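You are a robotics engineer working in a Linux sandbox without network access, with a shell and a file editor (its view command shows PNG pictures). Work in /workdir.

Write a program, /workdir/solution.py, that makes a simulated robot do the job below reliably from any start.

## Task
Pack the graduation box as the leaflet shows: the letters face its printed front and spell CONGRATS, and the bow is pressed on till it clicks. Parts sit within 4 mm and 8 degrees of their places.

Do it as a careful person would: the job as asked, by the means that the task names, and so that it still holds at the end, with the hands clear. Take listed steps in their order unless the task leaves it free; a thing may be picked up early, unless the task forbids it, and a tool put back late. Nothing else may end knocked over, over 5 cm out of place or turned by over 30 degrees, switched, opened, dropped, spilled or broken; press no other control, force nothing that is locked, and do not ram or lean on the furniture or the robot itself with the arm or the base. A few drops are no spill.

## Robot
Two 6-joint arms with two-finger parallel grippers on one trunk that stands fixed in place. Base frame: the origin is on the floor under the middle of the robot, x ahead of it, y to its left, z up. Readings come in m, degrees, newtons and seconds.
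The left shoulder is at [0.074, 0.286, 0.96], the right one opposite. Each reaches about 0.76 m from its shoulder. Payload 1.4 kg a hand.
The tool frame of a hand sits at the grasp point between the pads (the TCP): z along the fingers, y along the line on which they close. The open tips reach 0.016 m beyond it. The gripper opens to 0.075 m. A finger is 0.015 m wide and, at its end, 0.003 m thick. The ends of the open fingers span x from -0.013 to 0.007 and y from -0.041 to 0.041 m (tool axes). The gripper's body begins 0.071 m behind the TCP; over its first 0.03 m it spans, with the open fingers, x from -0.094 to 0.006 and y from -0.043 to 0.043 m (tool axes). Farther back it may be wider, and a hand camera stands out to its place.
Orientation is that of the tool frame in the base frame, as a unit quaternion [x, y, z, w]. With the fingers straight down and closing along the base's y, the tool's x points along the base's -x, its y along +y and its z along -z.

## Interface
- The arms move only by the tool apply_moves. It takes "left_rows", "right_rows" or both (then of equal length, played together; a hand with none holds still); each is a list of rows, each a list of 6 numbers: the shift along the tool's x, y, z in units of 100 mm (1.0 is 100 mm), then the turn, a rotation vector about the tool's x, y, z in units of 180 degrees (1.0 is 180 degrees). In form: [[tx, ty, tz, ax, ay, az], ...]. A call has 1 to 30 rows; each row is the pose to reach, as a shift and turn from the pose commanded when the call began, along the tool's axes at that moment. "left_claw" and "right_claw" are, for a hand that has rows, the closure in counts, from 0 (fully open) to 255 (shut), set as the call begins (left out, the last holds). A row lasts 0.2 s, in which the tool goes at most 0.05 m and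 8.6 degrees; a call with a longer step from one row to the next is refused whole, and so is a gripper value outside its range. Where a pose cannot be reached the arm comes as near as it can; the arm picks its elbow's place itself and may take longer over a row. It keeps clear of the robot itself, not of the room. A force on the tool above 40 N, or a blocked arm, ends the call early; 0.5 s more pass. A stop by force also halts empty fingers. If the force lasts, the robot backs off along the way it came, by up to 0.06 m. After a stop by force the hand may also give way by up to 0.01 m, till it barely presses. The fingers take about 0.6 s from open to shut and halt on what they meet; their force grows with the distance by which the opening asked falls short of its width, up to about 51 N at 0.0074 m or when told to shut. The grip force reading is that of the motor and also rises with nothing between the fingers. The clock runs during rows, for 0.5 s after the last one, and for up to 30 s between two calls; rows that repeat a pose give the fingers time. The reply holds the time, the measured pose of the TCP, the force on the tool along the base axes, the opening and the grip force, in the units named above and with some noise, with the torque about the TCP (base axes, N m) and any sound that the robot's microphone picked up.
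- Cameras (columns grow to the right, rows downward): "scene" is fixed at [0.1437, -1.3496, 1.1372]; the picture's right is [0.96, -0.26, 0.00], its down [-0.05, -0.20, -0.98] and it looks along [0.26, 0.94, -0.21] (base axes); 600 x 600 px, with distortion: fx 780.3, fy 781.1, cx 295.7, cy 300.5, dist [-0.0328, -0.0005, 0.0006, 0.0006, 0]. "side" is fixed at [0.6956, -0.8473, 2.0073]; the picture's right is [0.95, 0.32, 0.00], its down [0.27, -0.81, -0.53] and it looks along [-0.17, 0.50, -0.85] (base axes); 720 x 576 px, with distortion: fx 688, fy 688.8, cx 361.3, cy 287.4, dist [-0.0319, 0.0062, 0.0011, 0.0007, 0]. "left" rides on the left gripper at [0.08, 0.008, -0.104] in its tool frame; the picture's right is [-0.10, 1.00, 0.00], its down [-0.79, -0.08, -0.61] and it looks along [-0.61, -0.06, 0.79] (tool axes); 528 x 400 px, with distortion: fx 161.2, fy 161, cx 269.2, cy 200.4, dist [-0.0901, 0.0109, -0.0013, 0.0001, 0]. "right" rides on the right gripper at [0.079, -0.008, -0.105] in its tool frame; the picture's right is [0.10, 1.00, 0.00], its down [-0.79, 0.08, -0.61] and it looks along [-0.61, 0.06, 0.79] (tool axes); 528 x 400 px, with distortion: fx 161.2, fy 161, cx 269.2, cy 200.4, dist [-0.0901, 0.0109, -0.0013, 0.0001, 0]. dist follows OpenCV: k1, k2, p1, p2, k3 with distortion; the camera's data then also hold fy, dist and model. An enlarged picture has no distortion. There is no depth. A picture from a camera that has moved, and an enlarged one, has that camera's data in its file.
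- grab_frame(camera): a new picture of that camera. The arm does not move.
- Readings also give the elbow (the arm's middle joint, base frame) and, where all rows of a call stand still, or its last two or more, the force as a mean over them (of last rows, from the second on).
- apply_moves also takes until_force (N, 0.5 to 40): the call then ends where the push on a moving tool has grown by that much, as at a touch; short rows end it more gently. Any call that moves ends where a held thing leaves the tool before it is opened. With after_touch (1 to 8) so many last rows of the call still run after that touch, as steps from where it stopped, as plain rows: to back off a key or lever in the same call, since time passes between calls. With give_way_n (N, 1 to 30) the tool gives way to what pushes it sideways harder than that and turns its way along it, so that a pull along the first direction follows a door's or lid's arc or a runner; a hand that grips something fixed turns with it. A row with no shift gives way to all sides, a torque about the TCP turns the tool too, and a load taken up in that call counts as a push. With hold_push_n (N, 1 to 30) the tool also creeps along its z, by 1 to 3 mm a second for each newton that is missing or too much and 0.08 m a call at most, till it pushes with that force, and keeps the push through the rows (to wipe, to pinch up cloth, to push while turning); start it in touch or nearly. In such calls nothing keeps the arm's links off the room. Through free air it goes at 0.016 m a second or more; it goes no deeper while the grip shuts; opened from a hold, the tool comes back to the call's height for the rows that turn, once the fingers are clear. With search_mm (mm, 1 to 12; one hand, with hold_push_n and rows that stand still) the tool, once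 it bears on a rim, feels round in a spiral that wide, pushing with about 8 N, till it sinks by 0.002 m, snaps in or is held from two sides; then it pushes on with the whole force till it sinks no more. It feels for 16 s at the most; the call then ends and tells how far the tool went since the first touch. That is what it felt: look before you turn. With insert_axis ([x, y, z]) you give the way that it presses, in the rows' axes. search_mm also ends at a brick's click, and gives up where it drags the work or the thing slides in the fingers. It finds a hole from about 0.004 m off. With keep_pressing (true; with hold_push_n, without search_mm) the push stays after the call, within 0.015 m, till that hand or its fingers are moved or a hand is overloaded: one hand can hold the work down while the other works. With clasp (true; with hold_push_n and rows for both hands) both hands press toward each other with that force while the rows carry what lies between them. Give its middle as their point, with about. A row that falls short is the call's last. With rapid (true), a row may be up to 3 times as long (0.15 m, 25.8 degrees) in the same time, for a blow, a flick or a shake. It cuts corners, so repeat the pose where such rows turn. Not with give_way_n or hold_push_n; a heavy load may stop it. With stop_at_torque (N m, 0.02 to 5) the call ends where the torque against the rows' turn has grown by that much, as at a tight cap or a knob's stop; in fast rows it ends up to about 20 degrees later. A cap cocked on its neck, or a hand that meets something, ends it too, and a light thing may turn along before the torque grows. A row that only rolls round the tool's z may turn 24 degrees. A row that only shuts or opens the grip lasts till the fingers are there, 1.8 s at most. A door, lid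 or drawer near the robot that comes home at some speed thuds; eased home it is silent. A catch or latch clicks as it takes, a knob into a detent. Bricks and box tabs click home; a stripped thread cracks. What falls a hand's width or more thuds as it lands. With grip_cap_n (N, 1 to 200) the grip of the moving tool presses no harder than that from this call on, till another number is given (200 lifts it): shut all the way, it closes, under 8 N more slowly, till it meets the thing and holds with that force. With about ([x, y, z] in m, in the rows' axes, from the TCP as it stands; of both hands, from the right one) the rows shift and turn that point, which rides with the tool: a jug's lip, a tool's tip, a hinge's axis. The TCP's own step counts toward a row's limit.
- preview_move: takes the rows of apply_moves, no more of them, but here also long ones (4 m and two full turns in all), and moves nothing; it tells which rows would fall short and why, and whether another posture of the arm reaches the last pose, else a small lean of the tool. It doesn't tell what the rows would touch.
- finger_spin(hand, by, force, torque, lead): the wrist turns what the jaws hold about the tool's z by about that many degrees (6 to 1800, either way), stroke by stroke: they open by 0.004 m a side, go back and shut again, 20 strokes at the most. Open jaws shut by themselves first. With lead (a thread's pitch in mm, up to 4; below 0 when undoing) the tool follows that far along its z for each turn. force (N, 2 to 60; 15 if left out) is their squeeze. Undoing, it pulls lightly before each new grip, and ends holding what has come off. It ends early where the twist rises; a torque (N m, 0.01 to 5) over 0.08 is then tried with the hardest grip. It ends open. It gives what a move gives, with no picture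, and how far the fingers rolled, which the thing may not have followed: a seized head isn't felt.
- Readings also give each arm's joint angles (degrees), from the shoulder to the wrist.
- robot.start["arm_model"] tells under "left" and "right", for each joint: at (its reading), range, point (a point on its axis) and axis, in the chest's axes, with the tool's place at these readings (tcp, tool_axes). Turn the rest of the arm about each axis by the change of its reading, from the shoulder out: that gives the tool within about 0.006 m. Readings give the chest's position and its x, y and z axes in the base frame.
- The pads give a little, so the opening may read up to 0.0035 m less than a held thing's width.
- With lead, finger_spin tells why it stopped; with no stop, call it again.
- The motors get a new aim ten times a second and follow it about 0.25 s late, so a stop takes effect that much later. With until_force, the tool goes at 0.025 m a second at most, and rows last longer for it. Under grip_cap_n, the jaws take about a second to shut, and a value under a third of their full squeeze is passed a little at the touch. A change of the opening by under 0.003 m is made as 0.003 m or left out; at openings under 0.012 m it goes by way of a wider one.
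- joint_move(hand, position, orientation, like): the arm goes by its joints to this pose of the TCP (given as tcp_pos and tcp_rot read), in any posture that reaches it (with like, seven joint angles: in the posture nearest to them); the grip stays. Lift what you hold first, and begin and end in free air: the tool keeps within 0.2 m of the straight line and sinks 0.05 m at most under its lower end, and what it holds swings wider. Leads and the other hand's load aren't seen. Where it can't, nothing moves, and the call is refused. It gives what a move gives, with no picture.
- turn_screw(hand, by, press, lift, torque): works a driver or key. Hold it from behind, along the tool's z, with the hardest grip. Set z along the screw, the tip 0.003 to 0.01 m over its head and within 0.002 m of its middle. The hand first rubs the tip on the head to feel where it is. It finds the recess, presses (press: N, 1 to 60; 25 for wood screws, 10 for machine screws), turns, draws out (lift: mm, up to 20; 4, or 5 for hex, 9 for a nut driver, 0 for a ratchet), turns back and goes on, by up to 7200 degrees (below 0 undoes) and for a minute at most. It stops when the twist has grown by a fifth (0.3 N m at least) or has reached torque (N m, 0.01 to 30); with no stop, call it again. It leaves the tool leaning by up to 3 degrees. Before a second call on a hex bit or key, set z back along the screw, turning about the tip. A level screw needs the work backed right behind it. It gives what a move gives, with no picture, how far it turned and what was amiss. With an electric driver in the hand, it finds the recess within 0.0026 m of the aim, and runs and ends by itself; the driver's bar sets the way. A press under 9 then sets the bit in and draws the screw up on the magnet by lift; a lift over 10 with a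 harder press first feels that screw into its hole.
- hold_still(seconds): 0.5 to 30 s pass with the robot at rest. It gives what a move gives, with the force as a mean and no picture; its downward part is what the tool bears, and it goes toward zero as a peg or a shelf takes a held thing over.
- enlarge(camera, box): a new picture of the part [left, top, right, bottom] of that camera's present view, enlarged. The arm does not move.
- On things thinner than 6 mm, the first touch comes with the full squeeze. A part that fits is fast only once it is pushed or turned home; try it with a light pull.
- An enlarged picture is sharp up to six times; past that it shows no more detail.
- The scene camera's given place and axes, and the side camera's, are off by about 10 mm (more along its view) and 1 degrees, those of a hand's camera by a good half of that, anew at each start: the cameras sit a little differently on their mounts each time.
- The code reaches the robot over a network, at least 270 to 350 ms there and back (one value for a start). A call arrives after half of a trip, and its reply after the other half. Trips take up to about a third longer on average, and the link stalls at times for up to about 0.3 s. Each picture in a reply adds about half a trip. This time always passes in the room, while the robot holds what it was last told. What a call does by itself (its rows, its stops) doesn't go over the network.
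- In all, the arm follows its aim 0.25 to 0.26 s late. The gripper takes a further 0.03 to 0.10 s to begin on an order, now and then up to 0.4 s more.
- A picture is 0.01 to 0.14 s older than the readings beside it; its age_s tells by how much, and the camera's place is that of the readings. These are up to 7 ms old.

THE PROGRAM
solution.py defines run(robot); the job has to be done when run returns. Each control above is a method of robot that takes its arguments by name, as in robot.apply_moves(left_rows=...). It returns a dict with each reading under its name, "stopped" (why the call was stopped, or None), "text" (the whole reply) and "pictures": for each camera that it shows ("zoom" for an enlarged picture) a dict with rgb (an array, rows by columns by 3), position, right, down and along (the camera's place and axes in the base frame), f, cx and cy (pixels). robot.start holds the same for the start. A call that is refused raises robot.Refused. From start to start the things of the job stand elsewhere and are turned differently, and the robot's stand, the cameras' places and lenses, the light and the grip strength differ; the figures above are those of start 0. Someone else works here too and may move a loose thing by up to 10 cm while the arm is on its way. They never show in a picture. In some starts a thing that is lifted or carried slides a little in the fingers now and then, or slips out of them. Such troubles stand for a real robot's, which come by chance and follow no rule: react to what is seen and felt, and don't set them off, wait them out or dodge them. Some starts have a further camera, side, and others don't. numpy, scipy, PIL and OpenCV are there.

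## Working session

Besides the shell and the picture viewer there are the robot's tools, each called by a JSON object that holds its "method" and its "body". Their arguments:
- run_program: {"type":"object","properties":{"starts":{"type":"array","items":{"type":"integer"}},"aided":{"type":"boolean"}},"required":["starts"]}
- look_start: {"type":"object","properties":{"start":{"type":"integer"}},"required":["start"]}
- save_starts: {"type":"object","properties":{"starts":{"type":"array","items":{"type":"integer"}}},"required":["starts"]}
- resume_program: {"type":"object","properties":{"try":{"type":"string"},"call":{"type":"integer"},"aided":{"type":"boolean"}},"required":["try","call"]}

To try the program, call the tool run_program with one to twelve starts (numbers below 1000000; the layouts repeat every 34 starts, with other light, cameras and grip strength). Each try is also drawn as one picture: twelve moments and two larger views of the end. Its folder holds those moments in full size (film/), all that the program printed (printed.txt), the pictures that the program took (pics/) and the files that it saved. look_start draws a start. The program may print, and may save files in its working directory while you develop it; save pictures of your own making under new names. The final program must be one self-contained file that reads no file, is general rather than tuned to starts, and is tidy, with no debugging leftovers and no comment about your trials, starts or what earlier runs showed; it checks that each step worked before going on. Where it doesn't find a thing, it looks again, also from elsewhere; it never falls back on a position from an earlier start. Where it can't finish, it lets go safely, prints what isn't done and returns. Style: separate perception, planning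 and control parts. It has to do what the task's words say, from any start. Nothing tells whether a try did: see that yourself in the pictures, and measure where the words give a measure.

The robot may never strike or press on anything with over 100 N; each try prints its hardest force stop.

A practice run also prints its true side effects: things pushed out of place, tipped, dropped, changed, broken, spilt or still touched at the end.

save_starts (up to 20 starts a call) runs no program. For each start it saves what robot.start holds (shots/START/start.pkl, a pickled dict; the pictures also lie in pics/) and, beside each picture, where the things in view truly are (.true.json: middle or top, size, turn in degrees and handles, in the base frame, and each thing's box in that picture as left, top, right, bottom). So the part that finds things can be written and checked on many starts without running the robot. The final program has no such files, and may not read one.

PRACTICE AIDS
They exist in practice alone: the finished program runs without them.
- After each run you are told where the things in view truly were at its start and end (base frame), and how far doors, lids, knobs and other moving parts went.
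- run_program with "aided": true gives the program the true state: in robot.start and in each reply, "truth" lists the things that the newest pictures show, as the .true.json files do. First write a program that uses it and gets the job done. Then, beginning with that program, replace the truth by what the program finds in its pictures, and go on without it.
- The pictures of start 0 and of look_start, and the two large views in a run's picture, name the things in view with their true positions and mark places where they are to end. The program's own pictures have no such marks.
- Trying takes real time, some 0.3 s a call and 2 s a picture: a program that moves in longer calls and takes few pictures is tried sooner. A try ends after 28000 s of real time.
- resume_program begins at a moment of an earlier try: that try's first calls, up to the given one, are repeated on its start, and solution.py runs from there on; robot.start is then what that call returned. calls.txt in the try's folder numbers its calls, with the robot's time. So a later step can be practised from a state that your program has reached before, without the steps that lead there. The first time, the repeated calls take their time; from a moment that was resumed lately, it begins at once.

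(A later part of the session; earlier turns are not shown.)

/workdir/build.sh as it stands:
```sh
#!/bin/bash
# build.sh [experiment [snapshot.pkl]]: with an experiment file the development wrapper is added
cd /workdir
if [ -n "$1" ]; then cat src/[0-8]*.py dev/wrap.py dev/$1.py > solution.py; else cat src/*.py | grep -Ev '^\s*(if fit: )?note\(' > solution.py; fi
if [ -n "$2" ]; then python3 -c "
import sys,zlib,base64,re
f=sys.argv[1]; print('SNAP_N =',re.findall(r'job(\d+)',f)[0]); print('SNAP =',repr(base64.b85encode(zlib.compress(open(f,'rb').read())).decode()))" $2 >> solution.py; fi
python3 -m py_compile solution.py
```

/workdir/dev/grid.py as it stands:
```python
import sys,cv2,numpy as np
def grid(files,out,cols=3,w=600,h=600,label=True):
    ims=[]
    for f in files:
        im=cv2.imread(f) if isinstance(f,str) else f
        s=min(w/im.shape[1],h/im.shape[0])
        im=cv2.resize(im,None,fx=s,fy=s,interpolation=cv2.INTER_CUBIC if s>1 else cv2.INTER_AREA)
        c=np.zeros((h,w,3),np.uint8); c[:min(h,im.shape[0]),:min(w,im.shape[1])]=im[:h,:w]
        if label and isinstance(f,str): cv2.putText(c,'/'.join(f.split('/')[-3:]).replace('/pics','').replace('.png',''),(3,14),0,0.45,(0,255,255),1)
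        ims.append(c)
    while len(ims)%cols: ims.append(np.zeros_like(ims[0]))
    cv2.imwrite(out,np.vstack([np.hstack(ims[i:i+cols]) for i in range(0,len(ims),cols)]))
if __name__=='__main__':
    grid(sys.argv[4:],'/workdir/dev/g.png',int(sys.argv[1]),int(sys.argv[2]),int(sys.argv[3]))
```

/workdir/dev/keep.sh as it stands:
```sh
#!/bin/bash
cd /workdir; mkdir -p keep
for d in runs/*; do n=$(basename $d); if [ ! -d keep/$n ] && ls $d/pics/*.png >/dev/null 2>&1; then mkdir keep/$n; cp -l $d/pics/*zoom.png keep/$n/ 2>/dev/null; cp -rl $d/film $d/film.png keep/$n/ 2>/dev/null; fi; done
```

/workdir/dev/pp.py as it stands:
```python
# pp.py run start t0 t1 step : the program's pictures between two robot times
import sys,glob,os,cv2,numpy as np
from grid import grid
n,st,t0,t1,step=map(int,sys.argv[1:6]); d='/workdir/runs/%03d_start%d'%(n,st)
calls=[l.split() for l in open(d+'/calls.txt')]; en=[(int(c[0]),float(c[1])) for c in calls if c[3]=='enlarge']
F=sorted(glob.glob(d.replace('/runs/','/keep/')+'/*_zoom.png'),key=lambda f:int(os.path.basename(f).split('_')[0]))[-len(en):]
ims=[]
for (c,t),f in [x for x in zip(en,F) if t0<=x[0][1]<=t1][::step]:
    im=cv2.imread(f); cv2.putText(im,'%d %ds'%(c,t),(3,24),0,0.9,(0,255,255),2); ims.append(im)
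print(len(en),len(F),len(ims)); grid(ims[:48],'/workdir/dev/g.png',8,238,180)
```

View /workdir/dev/g.png

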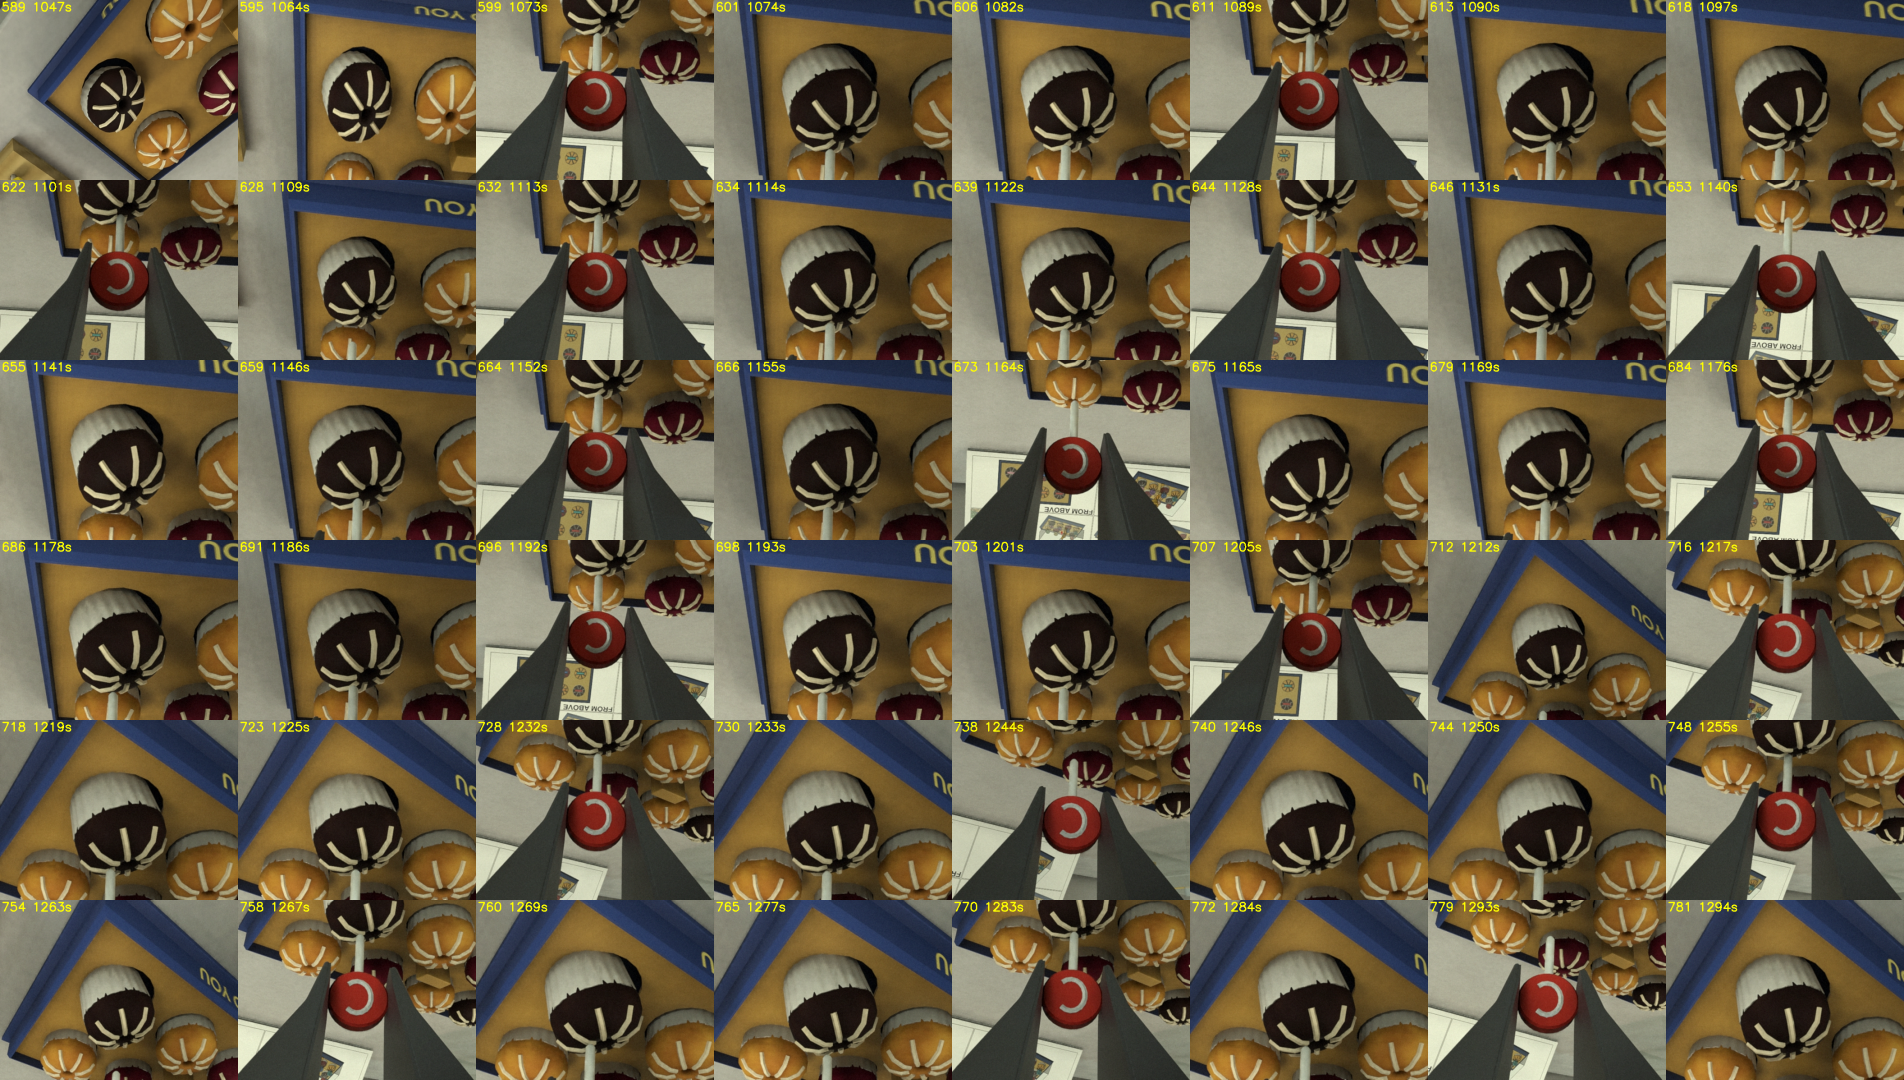

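```bash
cd /workdir; cat src/45_survey.py
```

```text
# ======================================================================================
# Perception: what stands where
# ======================================================================================

@dataclass(eq=False)
class Thing:
    name: str
    shape: Shape
    pose: np.ndarray
    base: "Thing" = None
    is_askew: bool = False

    def __post_init__(self):
        self.level, self.trail, self.false_alarms = self.pose[2, 3], [], 0

    @property
    def middle(self):
        return carry(self.pose, [0, 0, self.shape.height / 2])

    @property
    def bottom(self):
        """The lowest thing of the stack that it belongs to."""
        return self.base.bottom if self.base else self

    def hides(self, camera, points):
        return self.shape.hides(carry(inverse(self.pose), camera), carry(inverse(self.pose), points))

    def distance(self, points):
        """From each point to the thing; negative inside it and under it."""
        x, y, z = np.moveaxis(carry(inverse(self.pose), points), -1, 0)
        nearest = np.inf
        for middle_x, middle_y, half_x, half_y, rounding, top in self.shape.columns:
            beside = corner_distance(np.abs(x - middle_x) - half_x, np.abs(y - middle_y) - half_y) - rounding
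            nearest = np.minimum(nearest, corner_distance(beside, z - top))
        return nearest

    def beside(self, spots):
        """From each spot of the table to the thing's footprint."""
        return self.distance(np.concatenate([spots[..., :2], np.full(spots.shape[:-1] + (1,), -1.0)], -1))


@dataclass(eq=False)
class RoundThing:
    """A candidate for a cake or the bow: how plainly its icing shows, its colour, and how it fits as either."""

    icing: float
    tint: tuple
    as_cake: np.ndarray
    as_bow: Fit


def corner_distance(first, second):
    return np.hypot(np.maximum(first, 0), np.maximum(second, 0)) + np.minimum(np.maximum(first, second), 0)


def best_views(views, point, radius, count):
    """The views that show the point largest and from the steepest angle."""
    def merit(view):
        ray = origin(view.pose) - point
        return view.focal / length(ray) * (max(ray[2], 0) / length(ray)) ** 1.5

    showing = [view for view in views if view.shows(view.project(point + circle(radius, 0))[0]).all()]
    return sorted(showing, key=merit, reverse=True)[:count]


def narrowing(reach):
    return np.r_[reach, np.geomspace(reach, MM, 6)]


def colours_at(views, points):
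    return np.concatenate([np.zeros((0, 3))] + [sample(view.rgb, view.project(points)[0]) for view in views])


def clear_of(things, margin):
    return lambda spots: np.min([thing.beside(spots) for thing in things], 0) > margin


def table_outline(views, table, things):
    """The convex outline of the plain surface round the things."""
    plain = (plan_map(views, "table", table) > 0.7).astype(np.uint8)
    patches = cv2.connectedComponents(cv2.morphologyEx(plain, cv2.MORPH_OPEN, np.ones((9, 9), np.uint8)))[1].ravel()
    spots = lattice(PLAN_X, PLAN_Y)
    spots = spots[(patches > 0) & np.isin(patches, patches[~clear_of(things, 0.02)(spots)])]
    return spots[hull(spots * 1000)]


class Scene:
    """All parts of the kit. The cakes are listed in no order, the picks in the order of their letters."""

    def __init__(self, views, box, scale, chest):
        self.table, self.scale = box[2, 3], scale
        self.things = []
        self.box = self.add("box", Box(scale), box)
        self.insert = self.find("insert", Insert(scale), views)
        self.rack = self.find("rack", Rack(scale), views, RackedPicks(scale))
        self.lid = self.find("lid", Lid(scale), views)
        self.leaflet = self.find_leaflet(views)
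        self.outline = table_outline(views, self.table, self.things)
        self.cakes, self.bow = self.find_round_things(views)
        self.picks = self.find_picks(views)
        self.add("stand", Stand(), shift(*chest))
        self.box.shape.plan_colour = "not table"

    def add(self, *description):
        self.things.append(Thing(*description))
        return self.things[-1]

    def move(self, thing, pose):
        """Notes a new pose of the thing, and of all that stands on it."""
        for other in self.stack_on(thing):
            other.level += pose[2, 3] - thing.pose[2, 3]
            self.move(other, pose @ inverse(thing.pose) @ other.pose)
        thing.pose = pose

    def others(self, *things):
        return [thing for thing in self.things if thing not in things]

    def stack(self, bottom):
        return [thing for thing in self.things if thing.bottom is bottom]

    def stack_on(self, base):
        return [thing for thing in self.things if thing.base is base]

    @property
    def loose_things(self):
        """The cakes and the bow, as far as they are on the table."""
        return [thing for thing in self.cakes + [self.bow] if not thing.base]

    def blockers(self, thing):
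        """What may hide a part of the thing."""
        return [other for other in self.others(thing) if other.beside(thing.middle) < thing.shape.radius + 0.1]

    def measure(self, thing, views, reach, rise=None):
        """Fits a thing within reach of where it is thought to be. It is that far off only if that fits clearly better."""
        def fit(guess, reach):
            spread = [reach, reach, rise, wobble, wobble, min(reach / shape.radius, 10 * DEG)]
            return fit_shape(views, shape, guess, spread, narrowing(reach), self.blockers(thing), prior)

        shape, prior = thing.shape, upright(*origin(thing.pose)[:2], thing.level, heading(thing.pose))
        prior, wobble, rise = (thing.pose, 10 * DEG, reach) if thing.is_askew else (prior, shape.wobble, rise or shape.rise)
        far = fit(thing.pose if has_fallen(thing.pose) else shape.settle(views, thing.pose, reach), reach)
        near = far if thing.is_askew else fit(thing.pose, 0.3 * reach)
        return far if far.trust > near.trust + 0.05 else near

    def accept(self, thing, fit):
        self.move(thing, fit.pose if thing.is_askew else thing.shape.levelled(fit.pose))

    def measure_held(self, thing, view):
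        """Fits a thing in the fingers, and tells whether it has slid there, as it has if that fits clearly better."""
        def fit(pose, reach, blockers):
            found = fit_shape([view], shape, squash @ pose, [reach] * 3 + [reach / 0.04] * 3, narrowing(reach), blockers)
            return replace(found, pose=inverse(squash) @ found.pose)

        def merit(found):
            slip = unscrew(inverse(pad) @ found.pose @ inverse(thing.pose) @ pad)
            evidence = found.evidence - 0.35 * max(found.points - first.points, 0)
            return evidence / max(first.points, 1) - length(slip[:3]) / 0.06 - shape.steadiness * abs(slip[4])

        shape, pad, blockers = thing.shape, view.hand @ shift(*PAD), self.blockers(thing)
        share = min(1, view.gap / (shape.grip.width * shape.unit)) if shape.is_springy else 1
        squash = pad @ np.diag([1, share, 1, 1]) @ inverse(pad)
        first = fit(thing.pose, 2 * MM, blockers)
        if first.support > shape.sure_support:
            return first, False
        slides = lattice([-5, 0, 5], [0, -5, -10], [-10, 10]), lattice([0], [0], [-45, -32, -20, -5, 5, 20, 32, 45])
        x, z, angle = (np.concatenate(slides) * [MM, MM, DEG]).T
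        fits = [fit(pose, 4 * MM, blockers) for pose in shift(z=z) @ pad @ shift(x) @ turn(Y, angle) @ inverse(pad) @ thing.pose]
        slid = max(fits + [fit(pose, 2 * MM, []) for pose in shape.swung(thing.pose)], key=merit)
        return (slid, True) if merit(slid) > merit(first) + 0.025 + 0.3 * (1 - shape.sure_support) else (first, False)

    def find(self, name, shape, views, contents=None):
        score, pose = candidates(views, shape, self.table, 1, clear_of(self.things, 0.04), contents)[0]
        if score < shape.least_score:
            raise Trouble(f"the {name} was not found")
        return self.add(name, shape, pose)

    def landmark(self, thing):
        """The part by which the thing's stack is found best."""
        return self.lid if self.lid.bottom is thing.bottom else thing.bottom

    def move_stack(self, thing, pose):
        self.move(thing.bottom, pose @ inverse(thing.pose) @ thing.bottom.pose)

    def guesses(self, thing, view):
        """Where a lost thing may be."""
        others = [other for other in self.others(thing.bottom) if not other.base and other.pose[2, 3] < self.table + 0.01]
        clear = clear_of(others, -1 if thing.shape.snug and not thing.base else 0.012)
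        found = candidates([view], thing.shape, thing.level, 3, lambda spots: clear(spots) & (depth_in(self.outline, spots) > 0))
        return [alike(pose, thing.pose) for score, pose in found if score > 0.2]

    def confirm(self, thing, pose, view):
        """Whether the thing is at about that pose, which is then noted."""
        last, rim = thing.pose, carry(pose, thing.shape.footprint)
        leans = thing.shape.snug and not thing.base and not clear_of(self.others(thing), 0)(rim).all()
        thing.is_askew, thing.level = leans or lean(pose) > 0, pose[2, 3]
        self.move_stack(thing, pose)
        fit = self.measure(thing, [view], 5 * MM if thing.shape.patch else 14 * MM)
        note("again", thing, [view], fit)
        if fit.points < 30 or fit.trust < 0.6:
            self.move_stack(thing, last)
            return False
        if not thing.shape.patch:
            self.move_stack(thing, thing.shape.levelled(fit.pose))
            self.accept(thing, fit)
        return True

    def may_rest(self, thing, points):
        """Whether a small thing may have come to rest at these points."""
        nearest = np.min([other.distance(points) for other in self.others(thing)], 0)
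        rests = (nearest > 0) & (np.minimum(nearest, points[..., 2] - self.table) < thing.shape.height)
        lookalikes = [other for other in self.others(thing) if other.shape.symmetry == thing.shape.symmetry > 2]
        return rests & (depth_in(self.outline, points[..., :2]) > 0) & clear_of(lookalikes + [self.leaflet], 0.012)(points)

    def recognise(self, thing, views, point):
        """The best fit of a small thing that is at about that point, whichever way up."""
        def fit(pose, reaches):
            return fit_shape(views, shape, pose, [0.015] * 3 + [30 * DEG] * 3, reaches, blockers)

        shape = thing.shape
        blockers = [other for other in self.others(thing) if other.beside(point) < 0.04]
        poses = shift(*point) @ attitudes(shape.spins) @ shift(z=-shape.patch[1] * shape.unit)
        rough = sorted((fit(pose, [8 * MM, 5 * MM, 2.5 * MM]) for pose in poses), key=lambda found: -found.evidence)
        return max((fit(found.pose, np.geomspace(5, 2, 5) * MM) for found in rough[:12]), key=lambda found: found.evidence)

    def at_rest(self, thing, pose):
        """A small thing's pose, put right by what it stands or lies on."""
        shape = thing.shape
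        if isinstance(shape, Pick):
            feet = np.r_[origin(self.rack_holes()), [carry(cake.pose, [0, 0, Cake.HOLE_FLOOR * shape.unit]) for cake in self.cakes]]
            standing = upright(*origin(shape.levelled(pose)), np.arctan2(-pose[0, 1], pose[1, 1]))
            foot = min(feet, key=lambda foot: length(foot - origin(standing)))
            if length((foot - origin(standing)) * [1, 1, 1.5]) < 12 * MM:
                return shift(z=foot[2] - standing[2, 3]) @ standing
        elif lean(pose) < 10 * DEG:
            pose = shape.levelled(pose)
        height = carry(pose, shape.corners)[:, 2].min() - self.table
        return shift(z=-height) @ pose if height < 6 * MM and self.box.beside(origin(pose)) > 0 else pose

    def small_guesses(self, thing, views):
        """Where and how a lost small thing may lie."""
        radius, height = np.array(thing.shape.patch) * thing.shape.unit
        points = patches(views, thing.shape.tint, radius, self.table, lambda points: self.may_rest(thing, points))
        fits = sorted((self.recognise(thing, views, point) for point in points), key=lambda fit: -fit.evidence)
        note("seen", thing, views, fits)
        return [self.at_rest(thing, fit.pose) for fit in fits if fit.support > thing.shape.finding_support and fit.points > 40
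                and self.may_rest(thing, carry(fit.pose, [0, 0, height]) + [0, 0, 5 * MM])]

    def rack_holes(self):
        return self.rack.pose @ shift(*Rack.HOLES.T * self.rack.shape.unit, Rack.FLOOR * self.rack.shape.unit)

    def find_leaflet(self, views):
        def score(poses):
            return shape.pictures(views, poses) * clear_of(self.things, -0.02)(carry(poses, shape.footprint)).all(-1)

        shape, behind = Leaflet(self.scale), upright(*origin(self.box.pose) + [0.25, 0, 0], -np.pi / 2)
        pose = climb(score, behind, 0.18, 0.015, 18 * DEG, 6 * DEG)
        if score(pose) < shape.least_score:
            raise Trouble("the leaflet was not found")
        return self.add("leaflet", shape, pose)

    def round_things(self, views, allowed, count):
        cake, bow, found = Cake(self.scale), Bow(self.scale), []
        for score, pose in candidates(views, cake, self.table, count, allowed):
            best = best_views(views, carry(pose, [0, 0, 0.03]), 0.022, 1)
            if best and score > cake.least_score:
                settled = cake.settle(best, pose)
                icing = cake.icing(best, settled)
                pixels = colours_at(best, carry(settled, cake.spokes(np.pi / 8)))
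                crumb = tuple(np.median(pixels[pixels[:, 2] <= np.median(pixels[:, 2])], 0))
                as_bow = fit_shape(best, bow, bow.settle(best, pose), [6 * MM, 6 * MM, 2 * MM, DEG, DEG, 10 * DEG], narrowing(4 * MM))
                found.append(RoundThing(icing, crumb, settled, as_bow))
        return found

    def find_round_things(self, views):
        def allowed(spots):
            return clear_of(self.things, 0.012)(spots) & (depth_in(self.outline, spots) > 0.01) & (spots[:, 0] < FARTHEST)

        found = sorted(self.round_things(views, allowed, 30), key=lambda entry: -entry.icing)
        golden = max((entry for entry in found if entry.as_bow.support > Bow.finding_support),
                     key=lambda entry: entry.as_bow.support, default=None)
        iced = [entry for entry in found if entry is not golden and entry.icing > Cake.LEAST_ICING][:len(FLAVOURS)]
        if not golden or len(iced) < len(FLAVOURS):
            raise Trouble("a cake or the bow was not found")
        misses = length(np.array([entry.tint for entry in iced])[:, None] - [CRUMBS[flavour] for flavour in FLAVOURS])
        cakes = [self.add(FLAVOURS[j] + " cake", Cake(self.scale, iced[i].tint), iced[i].as_cake)
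                 for i, j in zip(*linear_sum_assignment(misses))]
        pose = golden.as_bow.pose
        return cakes, self.add("bow", Bow(self.scale, golden.tint), upright(*origin(pose)[:2], self.table, heading(pose)))

    def find_picks(self, views):
        poses, unit = self.rack_holes(), self.rack.shape.unit
        disc = lattice(np.arange(-12, 13, 2), np.arange(-6, 7, 2), Pick.MIDDLE + np.arange(0, 15, 2)) * unit
        colours = []
        for pose in poses:
            pixels = colours_at(best_views(views, carry(pose, disc.mean(0)), 0.008, 2), carry(pose, disc))
            if not len(pixels):
                raise Trouble("a letter pick was not found")
            colours.append(np.median(pixels[vivid(pixels) >= np.percentile(vivid(pixels), 85)], 0))
        order = linear_sum_assignment(wrap(LETTER_HUES[:, None] - hue(np.array(colours))) ** 2)[1]
        return [self.add("pick " + letter, Pick(self.scale, tuple(colours[i]), letter), poses[i], self.rack) for letter, i in zip(LETTERS, order)]
```

```bash
cd /workdir/dev; python3 pp.py 84 92 1295 2151 4
```

```text
468 468 49
```

View /workdir/dev/g.png

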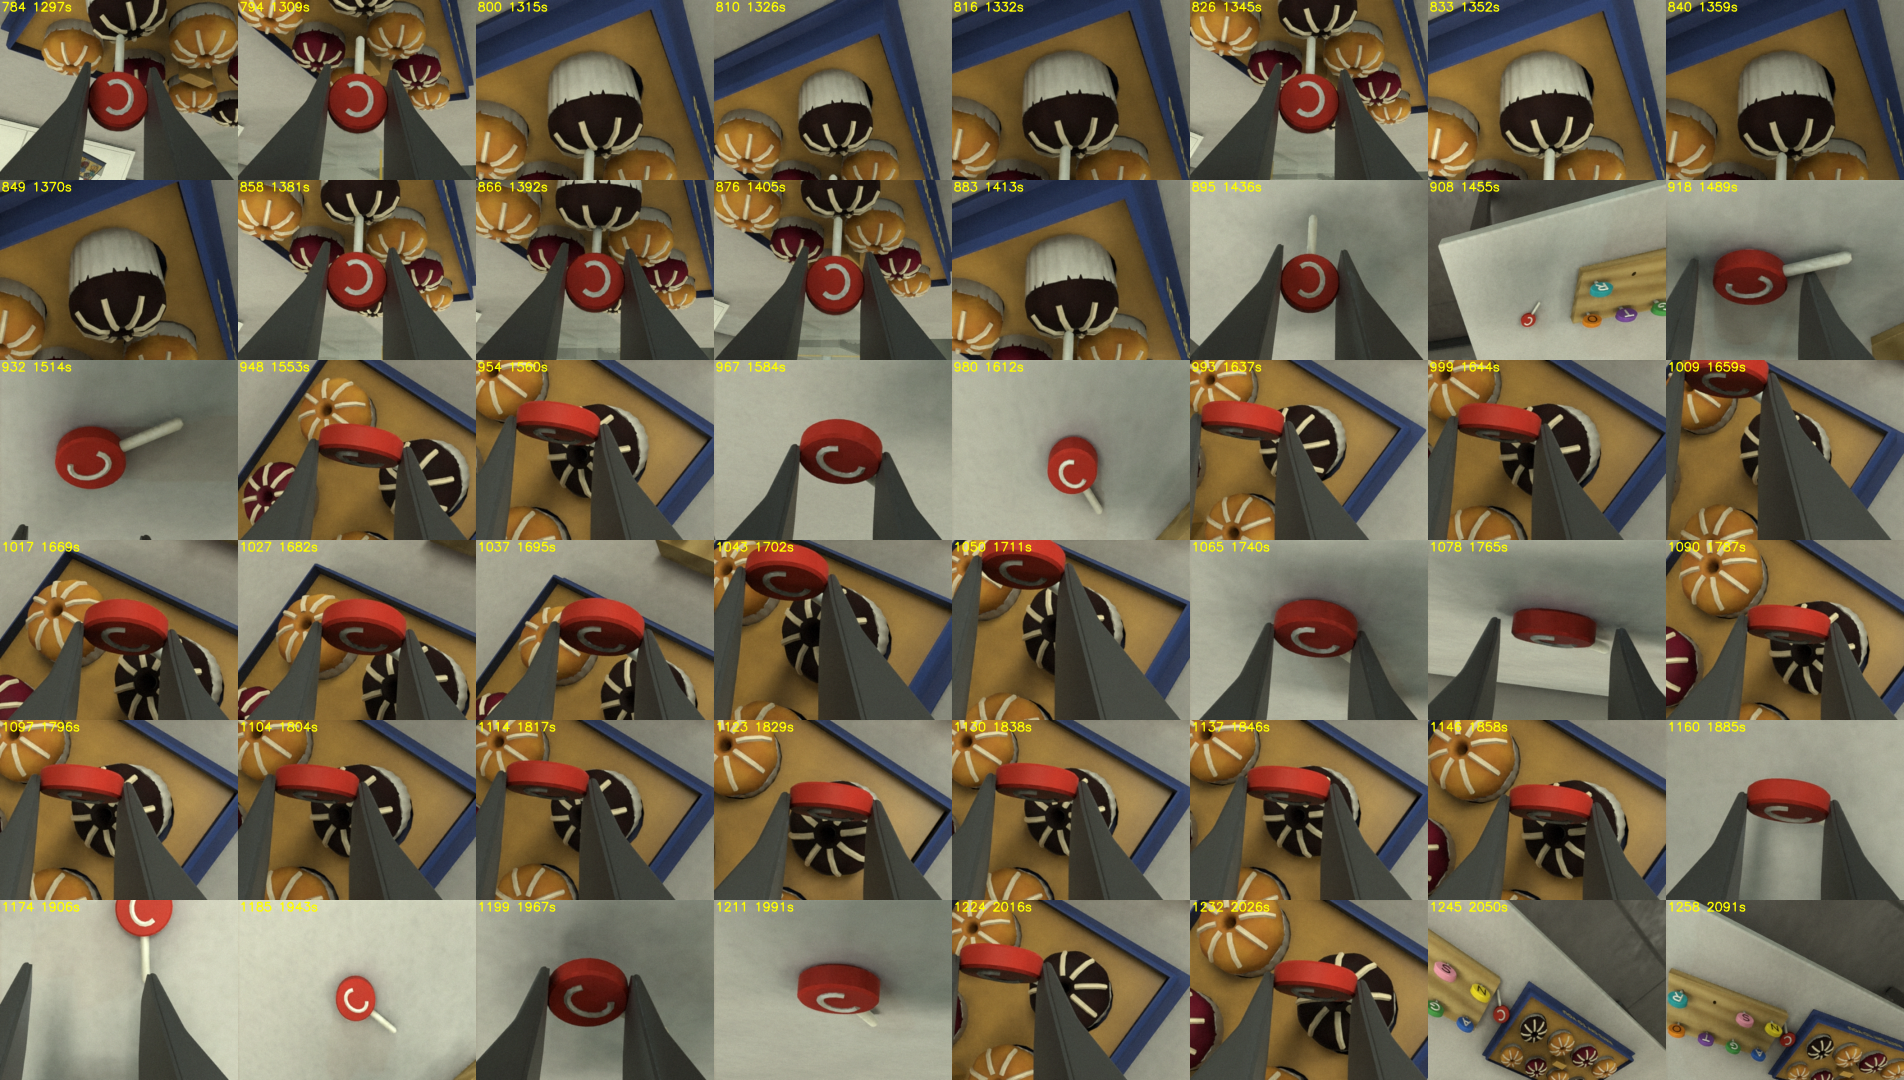

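```bash
cd /workdir; cat src/60_control.py
```

```text
# ======================================================================================
# Control
# ======================================================================================

class Friction:
    """How far a joint's command has to run ahead of the joint, refined from every free move."""

    def __init__(self):
        self.learned = np.zeros((2, 6))
        self.count = np.zeros((2, 6))

    @staticmethod
    def lag(joints, direction):
        band = np.array([0.3, 0.45 + 0.12 * abs(gravity_load(joints)[0]), 1.1, 1.3, 1.05, 1.05]) * DEG
        return np.array([0, -0.3, -0.3, 0, 0, 0]) * DEG + direction * band

    def lead(self, joints, direction):
        back, forth = self.learned
        return self.lag(joints, direction) + (forth + back) / 2 + direction * (forth - back) / 2

    def learn(self, direction, miss):
        for joint in np.flatnonzero(direction):
            index = (int(direction[joint] > 0), joint)
            self.count[index] += 1
            self.learned[index] += np.clip(miss[joint], -DEG, DEG) * max(1 / (self.count[index] + 1), 0.15)


class Arm:
    """Moves one arm along paths of joint angles and works its gripper."""

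    EASING = np.array([0, 0.6, 0.7, 0.6, 0, 0])
    STIFFNESS = np.array([80, 80, 80, 10, 10, 10])

    def __init__(self, robot, side):
        self.robot, self.side = robot, side
        self.model = Kinematics(side, robot.start["chest position"])
        self.friction, self.sounds = Friction(), ""
        self.note(robot.start)
        self.command, self.weight = self.motors.copy(), 0.0
        self.lag, self.miss, self.trim = np.zeros((3, 6))

    def note(self, reply):
        self.reply = reply
        self.reading = shift(*reply[self.side + "_tcp_pos"])
        self.reading[:3, :3] = Rotation.from_quat(reply[self.side + "_tcp_rot"]).as_matrix()
        self.motors = self.model.backward(self.reading)
        self.gap = reply[self.side + "_finger_gap"]
        self.sounds += str(reply.get("heard") or "")

    @property
    def clicked(self):
        """Whether a click was heard since the last grip."""
        return "snap" in self.sounds or "click" in self.sounds

    @property
    def joints(self):
        return self.motors + self.model.play(self.lag)

    @property
    def pose(self):
        return self.model.hand(self.joints)

    def strides(self, first, second, metres, angle):
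        """How many steps of that size lie between two sets of joint angles."""
        poses = self.model.forward(np.linspace(first, second, 9))
        steps = unscrew(inverse(poses[:-1]) @ poses[1:])
        return 8 * max(length(steps[:, :3]).max() / metres, length(steps[:, 3:]).max() / angle)

    def send(self, commands, **options):
        """Plays joint commands as rows. Returns why the robot stopped early, if it did."""
        rows = [self.command]
        for command in np.clip(commands, JOINT_LOW - 2 * DEG, JOINT_HIGH + 2 * DEG):
            count = int(self.strides(rows[-1], command, 0.046, 8 * DEG)) + 1
            rows += list(np.linspace(rows[-1], command, count + 1)[1:])
        for start in range(1, len(rows), 30):
            chunk = np.array(rows[start:start + 30])
            steps = unscrew(inverse(self.model.forward(self.command)) @ self.model.forward(chunk))
            options[self.side + "_rows"] = (steps / ([0.1] * 3 + [np.pi] * 3)).tolist()
            self.note(self.robot.apply_moves(**options))
            short = next((key for key in self.reply if "out of reach" in key), None)
            if self.reply["stopped"] or short:
                self.lag = self.friction.lag(self.motors, 0)
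                self.command, self.weight = self.motors + self.lag, max(self.weight, 0.0)
                if short:
                    self.anchor()
                return self.reply["stopped"] or short
            self.command = chunk[-1]
        return None

    def anchor(self):
        """States the present command outright: rows are relative, and a stop of either arm resets the commands."""
        self.trim = np.zeros(6)
        pose = self.model.forward(self.command)
        try:
            self.note(self.robot.joint_move(hand=self.side, position=origin(pose).tolist(),
                                            orientation=Rotation.from_matrix(pose[:3, :3]).as_quat().tolist(),
                                            like=np.insert(self.command / DEG, 2, 0).tolist()))
        except self.robot.Refused:
            pass

    def follow(self, path, free=True, **options):
        """Drives the joints through the path, each command leading its joint by the friction."""
        easing = self.EASING * (self.friction.lag(self.joints, 0) - self.lag)
        commands, previous = [], self.joints
        direction, run = np.zeros(6), np.zeros(6)
        for joints in path:
            step = joints - previous
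            moving = np.abs(step) > 1e-5
            run = np.where(moving & (np.sign(step) != direction), 0, run) + np.abs(step)
            direction = np.where(moving, np.sign(step), direction)
            lag = np.where(direction, self.friction.lag(joints, direction), self.lag + easing)
            leading = joints - self.model.play(lag) + self.friction.lead(joints, direction) + self.trim
            if self.weight:
                leading -= self.weight * self.sag(joints)
            commands.append(np.where(direction, leading, self.command + easing))
            previous = joints
        self.lag = lag
        stopped = self.send(commands + commands[-1:], **options)
        if free and not stopped:
            self.miss = path[-1] - self.joints
            self.friction.learn(direction * (run > 1.5 * DEG), self.miss)
        return stopped

    def aim_off(self):
        """Allows for the last free move's miss, till the arm travels on."""
        self.trim = np.clip(self.trim + 0.7 * self.miss, -2 * DEG, 2 * DEG)

    def paced(self, waypoints, stride):
        """Rows from here through the joint angles that start and end gently."""
        waypoints = np.r_[[self.joints], np.clip(bent(np.array(waypoints), JOINT_LOW[2]), JOINT_LOW - 2 * DEG, JOINT_HIGH + 2 * DEG)]
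        ends = np.cumsum([0] + [self.strides(a, b, stride, 6 * DEG) for a, b in zip(waypoints, waypoints[1:])])
        share = np.linspace(0, 1, int(1.4 * ends[-1]) + 3)[1:]
        share -= 0.7 * np.sin(2 * np.pi * share) / (2 * np.pi)
        return np.array([np.interp(share * ends[-1], ends, angles) for angles in waypoints.T]).T

    def travel(self, pose, stride=0.035, **options):
        return self.follow(self.paced([self.model.joints(pose)], stride), **options)

    def glide(self, poses, stride, **options):
        """Follows the poses, of which the first is about the present one."""
        joints = self.model.joints(poses)
        joints += (self.joints - joints[0]) * np.linspace(1, 0, len(joints))[:, None]
        return self.follow(self.paced(joints[1:], stride), **options)

    def rest(self):
        """Takes the lead off the joints, which would otherwise creep on."""
        self.follow([self.joints], free=False)

    def sag(self, joints):
        """How far each joint gives way to one newton of weight at the fingertips."""
        return -self.model.jacobian(joints, TIP)[2] / self.STIFFNESS

    def bear(self, weight, rows=1):
        """Sets the commands against a weight in the hand. A negative one makes it press straight down."""
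        last = self.command - (weight - self.weight) * self.sag(self.joints)
        self.weight = weight
        return self.send(list(np.linspace(self.command, last, rows + 1)[1:]) + [last] * 2)

    def jaws(self, gap):
        return {self.side + "_claw": int(np.clip(round(255 * (1 - gap / FULL_GAP)), 0, 255))}

    def open_to(self, gap):
        self.send([self.command] * 2, **self.jaws(gap))

    def grip(self, force, gap=0.0):
        self.sounds = ""
        self.send([self.command] * 2, grip_cap_n=force, **self.jaws(gap))

    def squeeze(self):
        """How hard the fingers press; a light touch shows only in the mean of several readings."""
        return np.mean([self.robot.hold_still(seconds=0.5)[self.side + "_gripper_force"] for _ in range(4)])
```

```bash
cd /workdir; ./build.sh x7; sed -n '560,640p' runs/084_start92/calls.txt | awk '{printf "%s:%s:%s ", $1,$2,substr($4,1,3); if (NF>4) print $0}'
```

```text
560:984.9:enl 561:989.5:app 562:989.8:enl 563:992.3:app 564:994.1:app 565:995.3:app 566:995.6:enl 567:998.2:app 568:1000.7:app 569:1002.5:app 570:1003.5:joi 571:1006.7:app 572:1007.0:enl 573:1008.9:enl 574:1009.5:enl 575:1013.2:app 576:1014.2:joi 577:1020.2:app 578:1021.2:joi 579:1026.7:app 580:1027.0:enl 581:1027.8:enl 582:1028.4:enl 583:1029.7:joi 584:1031.3:app 585:1031.6:enl 586:1032.8:joi 587:1035.4:app 588:1035.7:enl 589:1047.4:enl 590:1048.6:joi 591:1055.4:app 592:1056.5:joi 593:1062.7:app 594:1063.0:enl 595:1064.9:enl 596:1065.5:enl 597:1072.3:app 598:1073.5:app 599:1073.8:enl 600:1074.3:enl 601:1074.9:enl 602:1077.1:app 603:1079.3:app 604:1080.6:app 605:1080.9:enl 606:1082.6:enl 607:1083.2:enl 608:1085.4:app 609:1087.4:app 610:1088.7:app 611:1089.0:enl 612:1089.5:enl 613:1090.0:enl 614:1092.2:app 615:1094.3:app 616:1095.5:app 617:1095.8:enl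 618:1097.5:enl 619:1098.0:enl 620:1100.1:app 621:1101.3:app 622:1101.6:enl 623:1103.7:app 624:1105.1:app 625:1106.1:joi 626:1107.6:app 627:1107.9:enl 628:1109.7:enl 629:1110.2:enl 630:1112.3:app 631:1113.6:app 632:1113.9:enl 633:1114.4:enl 634:1114.9:enl 635:1117.2:app 636:1119.2:app 637:1120.4:app 638:1120.7:enl 639:1122.4:enl 640:1123.0:enl 
```

{"method": "run_program", "body": {"starts": [92,56], "aided": true}}

```text
start 92: the program ran to its end; ended at 1930 s after 1151 calls; force stops 0; side effects: none; picture: runs/085_start92/film.png
truly, at the start (base frame, m): graduation gift box middle [0.654, 0.072, 0.756], turned -88.0 degrees; card insert middle [0.716, -0.241, 0.761], turned 86.0 degrees; chocolate bite cake middle [0.688, 0.631, 0.763], turned 38.0 degrees; lemon bite cake middle [0.454, 0.578, 0.763], turned -160.0 degrees; red velvet bite cake middle [0.503, 0.049, 0.763], turned 100.0 degrees; lemon bite cake middle [0.473, 0.303, 0.763], turned -34.0 degrees; lemon bite cake middle [0.467, 0.417, 0.763], turned -114.0 degrees; red velvet bite cake middle [0.554, 0.385, 0.763], turned -76.0 degrees; lemon bite cake middle [0.512, 0.208, 0.763], turned 16.0 degrees; chocolate bite cake middle [0.511, 0.499, 0.763], turned 69.0 degrees; red letter pick middle [0.485, -0.218, 0.775], turned -89.0 degrees; orange letter pick middle [0.537, -0.266, 0.775], turned -89.0 degrees; yellow letter pick middle [0.483, -0.12, 0.775], turned -89.0 degrees; green letter pick middle [0.535, -0.168, 0.775], turned -89.0 degrees; teal letter pick middle [0.486, -0.267, 0.775], turned -89.0 degrees; blue letter pick middle [0.534, -0.119, 0.775], turned -89.0 degrees
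truly, at the end (base frame, m): graduation gift box middle [0.517, 0.074, 0.756], turned -88.0 degrees; card insert middle [0.517, 0.074, 0.765], turned 92.0 degrees; chocolate bite cake middle [0.488, -0.016, 0.767], turned -70.0 degrees; lemon bite cake middle [0.548, 0.105, 0.767], turned 159.0 degrees; red velvet bite cake middle [0.551, 0.047, 0.767], turned 69.0 degrees; lemon bite cake middle [0.551, -0.013, 0.767], turned -66.0 degrees; lemon bite cake middle [0.482, 0.161, 0.767], turned -156.0 degrees; red velvet bite cake middle [0.484, 0.103, 0.767], turned -157.0 degrees; lemon bite cake middle [0.485, 0.044, 0.767], turned 26.0 degrees; chocolate bite cake middle [0.545, 0.164, 0.767], turned 27.0 degrees; red letter pick middle [0.546, 0.163, 0.793], turned -88.0 degrees; orange letter pick middle [0.548, 0.105, 0.793], turned -88.0 degrees; yellow letter pick middle [0.551, 0.048, 0.793], turned -88.0 degrees; green letter pick middle [0.552, -0.012, 0.793], turned -87.0 degrees; teal letter pick middle [0.481, 0.16, 0.793], turned -86.0 degrees; blue letter pick middle [0.483, 0.102, 0.793], turned -88.0 degrees
[377] lost lemon cake; [1146] snap']; DONE

start 56: the program ran to its end; ended at 2328 s after 1346 calls; force stops 0; side effects: none; picture: runs/085_start56/film.png
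truly, at the start (base frame, m): graduation gift box middle [0.706, -0.013, 0.755], turned -91.0 degrees; card insert middle [0.715, -0.373, 0.759], turned -38.0 degrees; chocolate bite cake middle [0.6, 0.41, 0.762], turned -22.0 degrees; lemon bite cake middle [0.517, 0.385, 0.762], turned 77.0 degrees; red velvet bite cake middle [0.547, 0.174, 0.762], turned -115.0 degrees; lemon bite cake middle [0.631, 0.215, 0.762], turned -37.0 degrees; lemon bite cake middle [0.567, 0.258, 0.762], turned -3.0 degrees; red velvet bite cake middle [0.606, 0.539, 0.762], turned -104.0 degrees; lemon bite cake middle [0.553, 0.098, 0.762], turned -29.0 degrees; chocolate bite cake middle [0.535, 0.449, 0.762], turned 160.0 degrees; red letter pick middle [0.482, -0.257, 0.773], turned -89.0 degrees; orange letter pick middle [0.533, -0.304, 0.773], turned -89.0 degrees; yellow letter pick middle [0.479, -0.16, 0.773], turned -89.0 degrees; green letter pick middle [0.53, -0.207, 0.773], turned -89.0 degrees; teal letter pick middle [0.483, -0.305, 0.773], turned -89.0 degrees; blue letter pick middle [0.529, -0.159, 0.773], turned -89.0 degrees
truly, at the end (base frame, m): graduation gift box middle [0.575, 0.182, 0.755], turned -92.0 degrees; card insert middle [0.574, 0.182, 0.763], turned 88.0 degrees; chocolate bite cake middle [0.609, 0.267, 0.766], turned -13.0 degrees; lemon bite cake middle [0.606, 0.209, 0.766], turned 67.0 degrees; red velvet bite cake middle [0.605, 0.152, 0.766], turned -117.0 degrees; lemon bite cake middle [0.541, 0.154, 0.766], turned -9.0 degrees; lemon bite cake middle [0.544, 0.269, 0.766], turned 32.0 degrees; red velvet bite cake middle [0.544, 0.211, 0.766], turned -114.0 degrees; lemon bite cake middle [0.604, 0.096, 0.766], turned -22.0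 degrees; chocolate bite cake middle [0.54, 0.097, 0.766], turned 113.0 degrees; red letter pick middle [0.608, 0.266, 0.791], turned -93.0 degrees; orange letter pick middle [0.606, 0.21, 0.791], turned -91.0 degrees; yellow letter pick middle [0.604, 0.151, 0.791], turned -93.0 degrees; green letter pick middle [0.605, 0.096, 0.791], turned -91.0 degrees; teal letter pick middle [0.543, 0.27, 0.791], turned -92.0 degrees; blue letter pick middle [0.542, 0.211, 0.791], turned -91.0 degrees
[1341] snap']; DONE
```

```bash
cd /workdir; ./build.sh; cd dev; ./keep.sh; python3 chk.py 85
```

```text
start56 calls 1346 moves 32 fails ['224', '588', '688', '927', '1019', '1206', '1224', '1250'] True s 0.925 ins 1.1/0 cake 2.6/0 pick 3.7/1
start92 calls 1151 moves 29 fails ['212', '546', '636', '704', '866', '1077'] True s 0.946 ins 0.1/0 cake 1.5/0 pick 2.3/2
```

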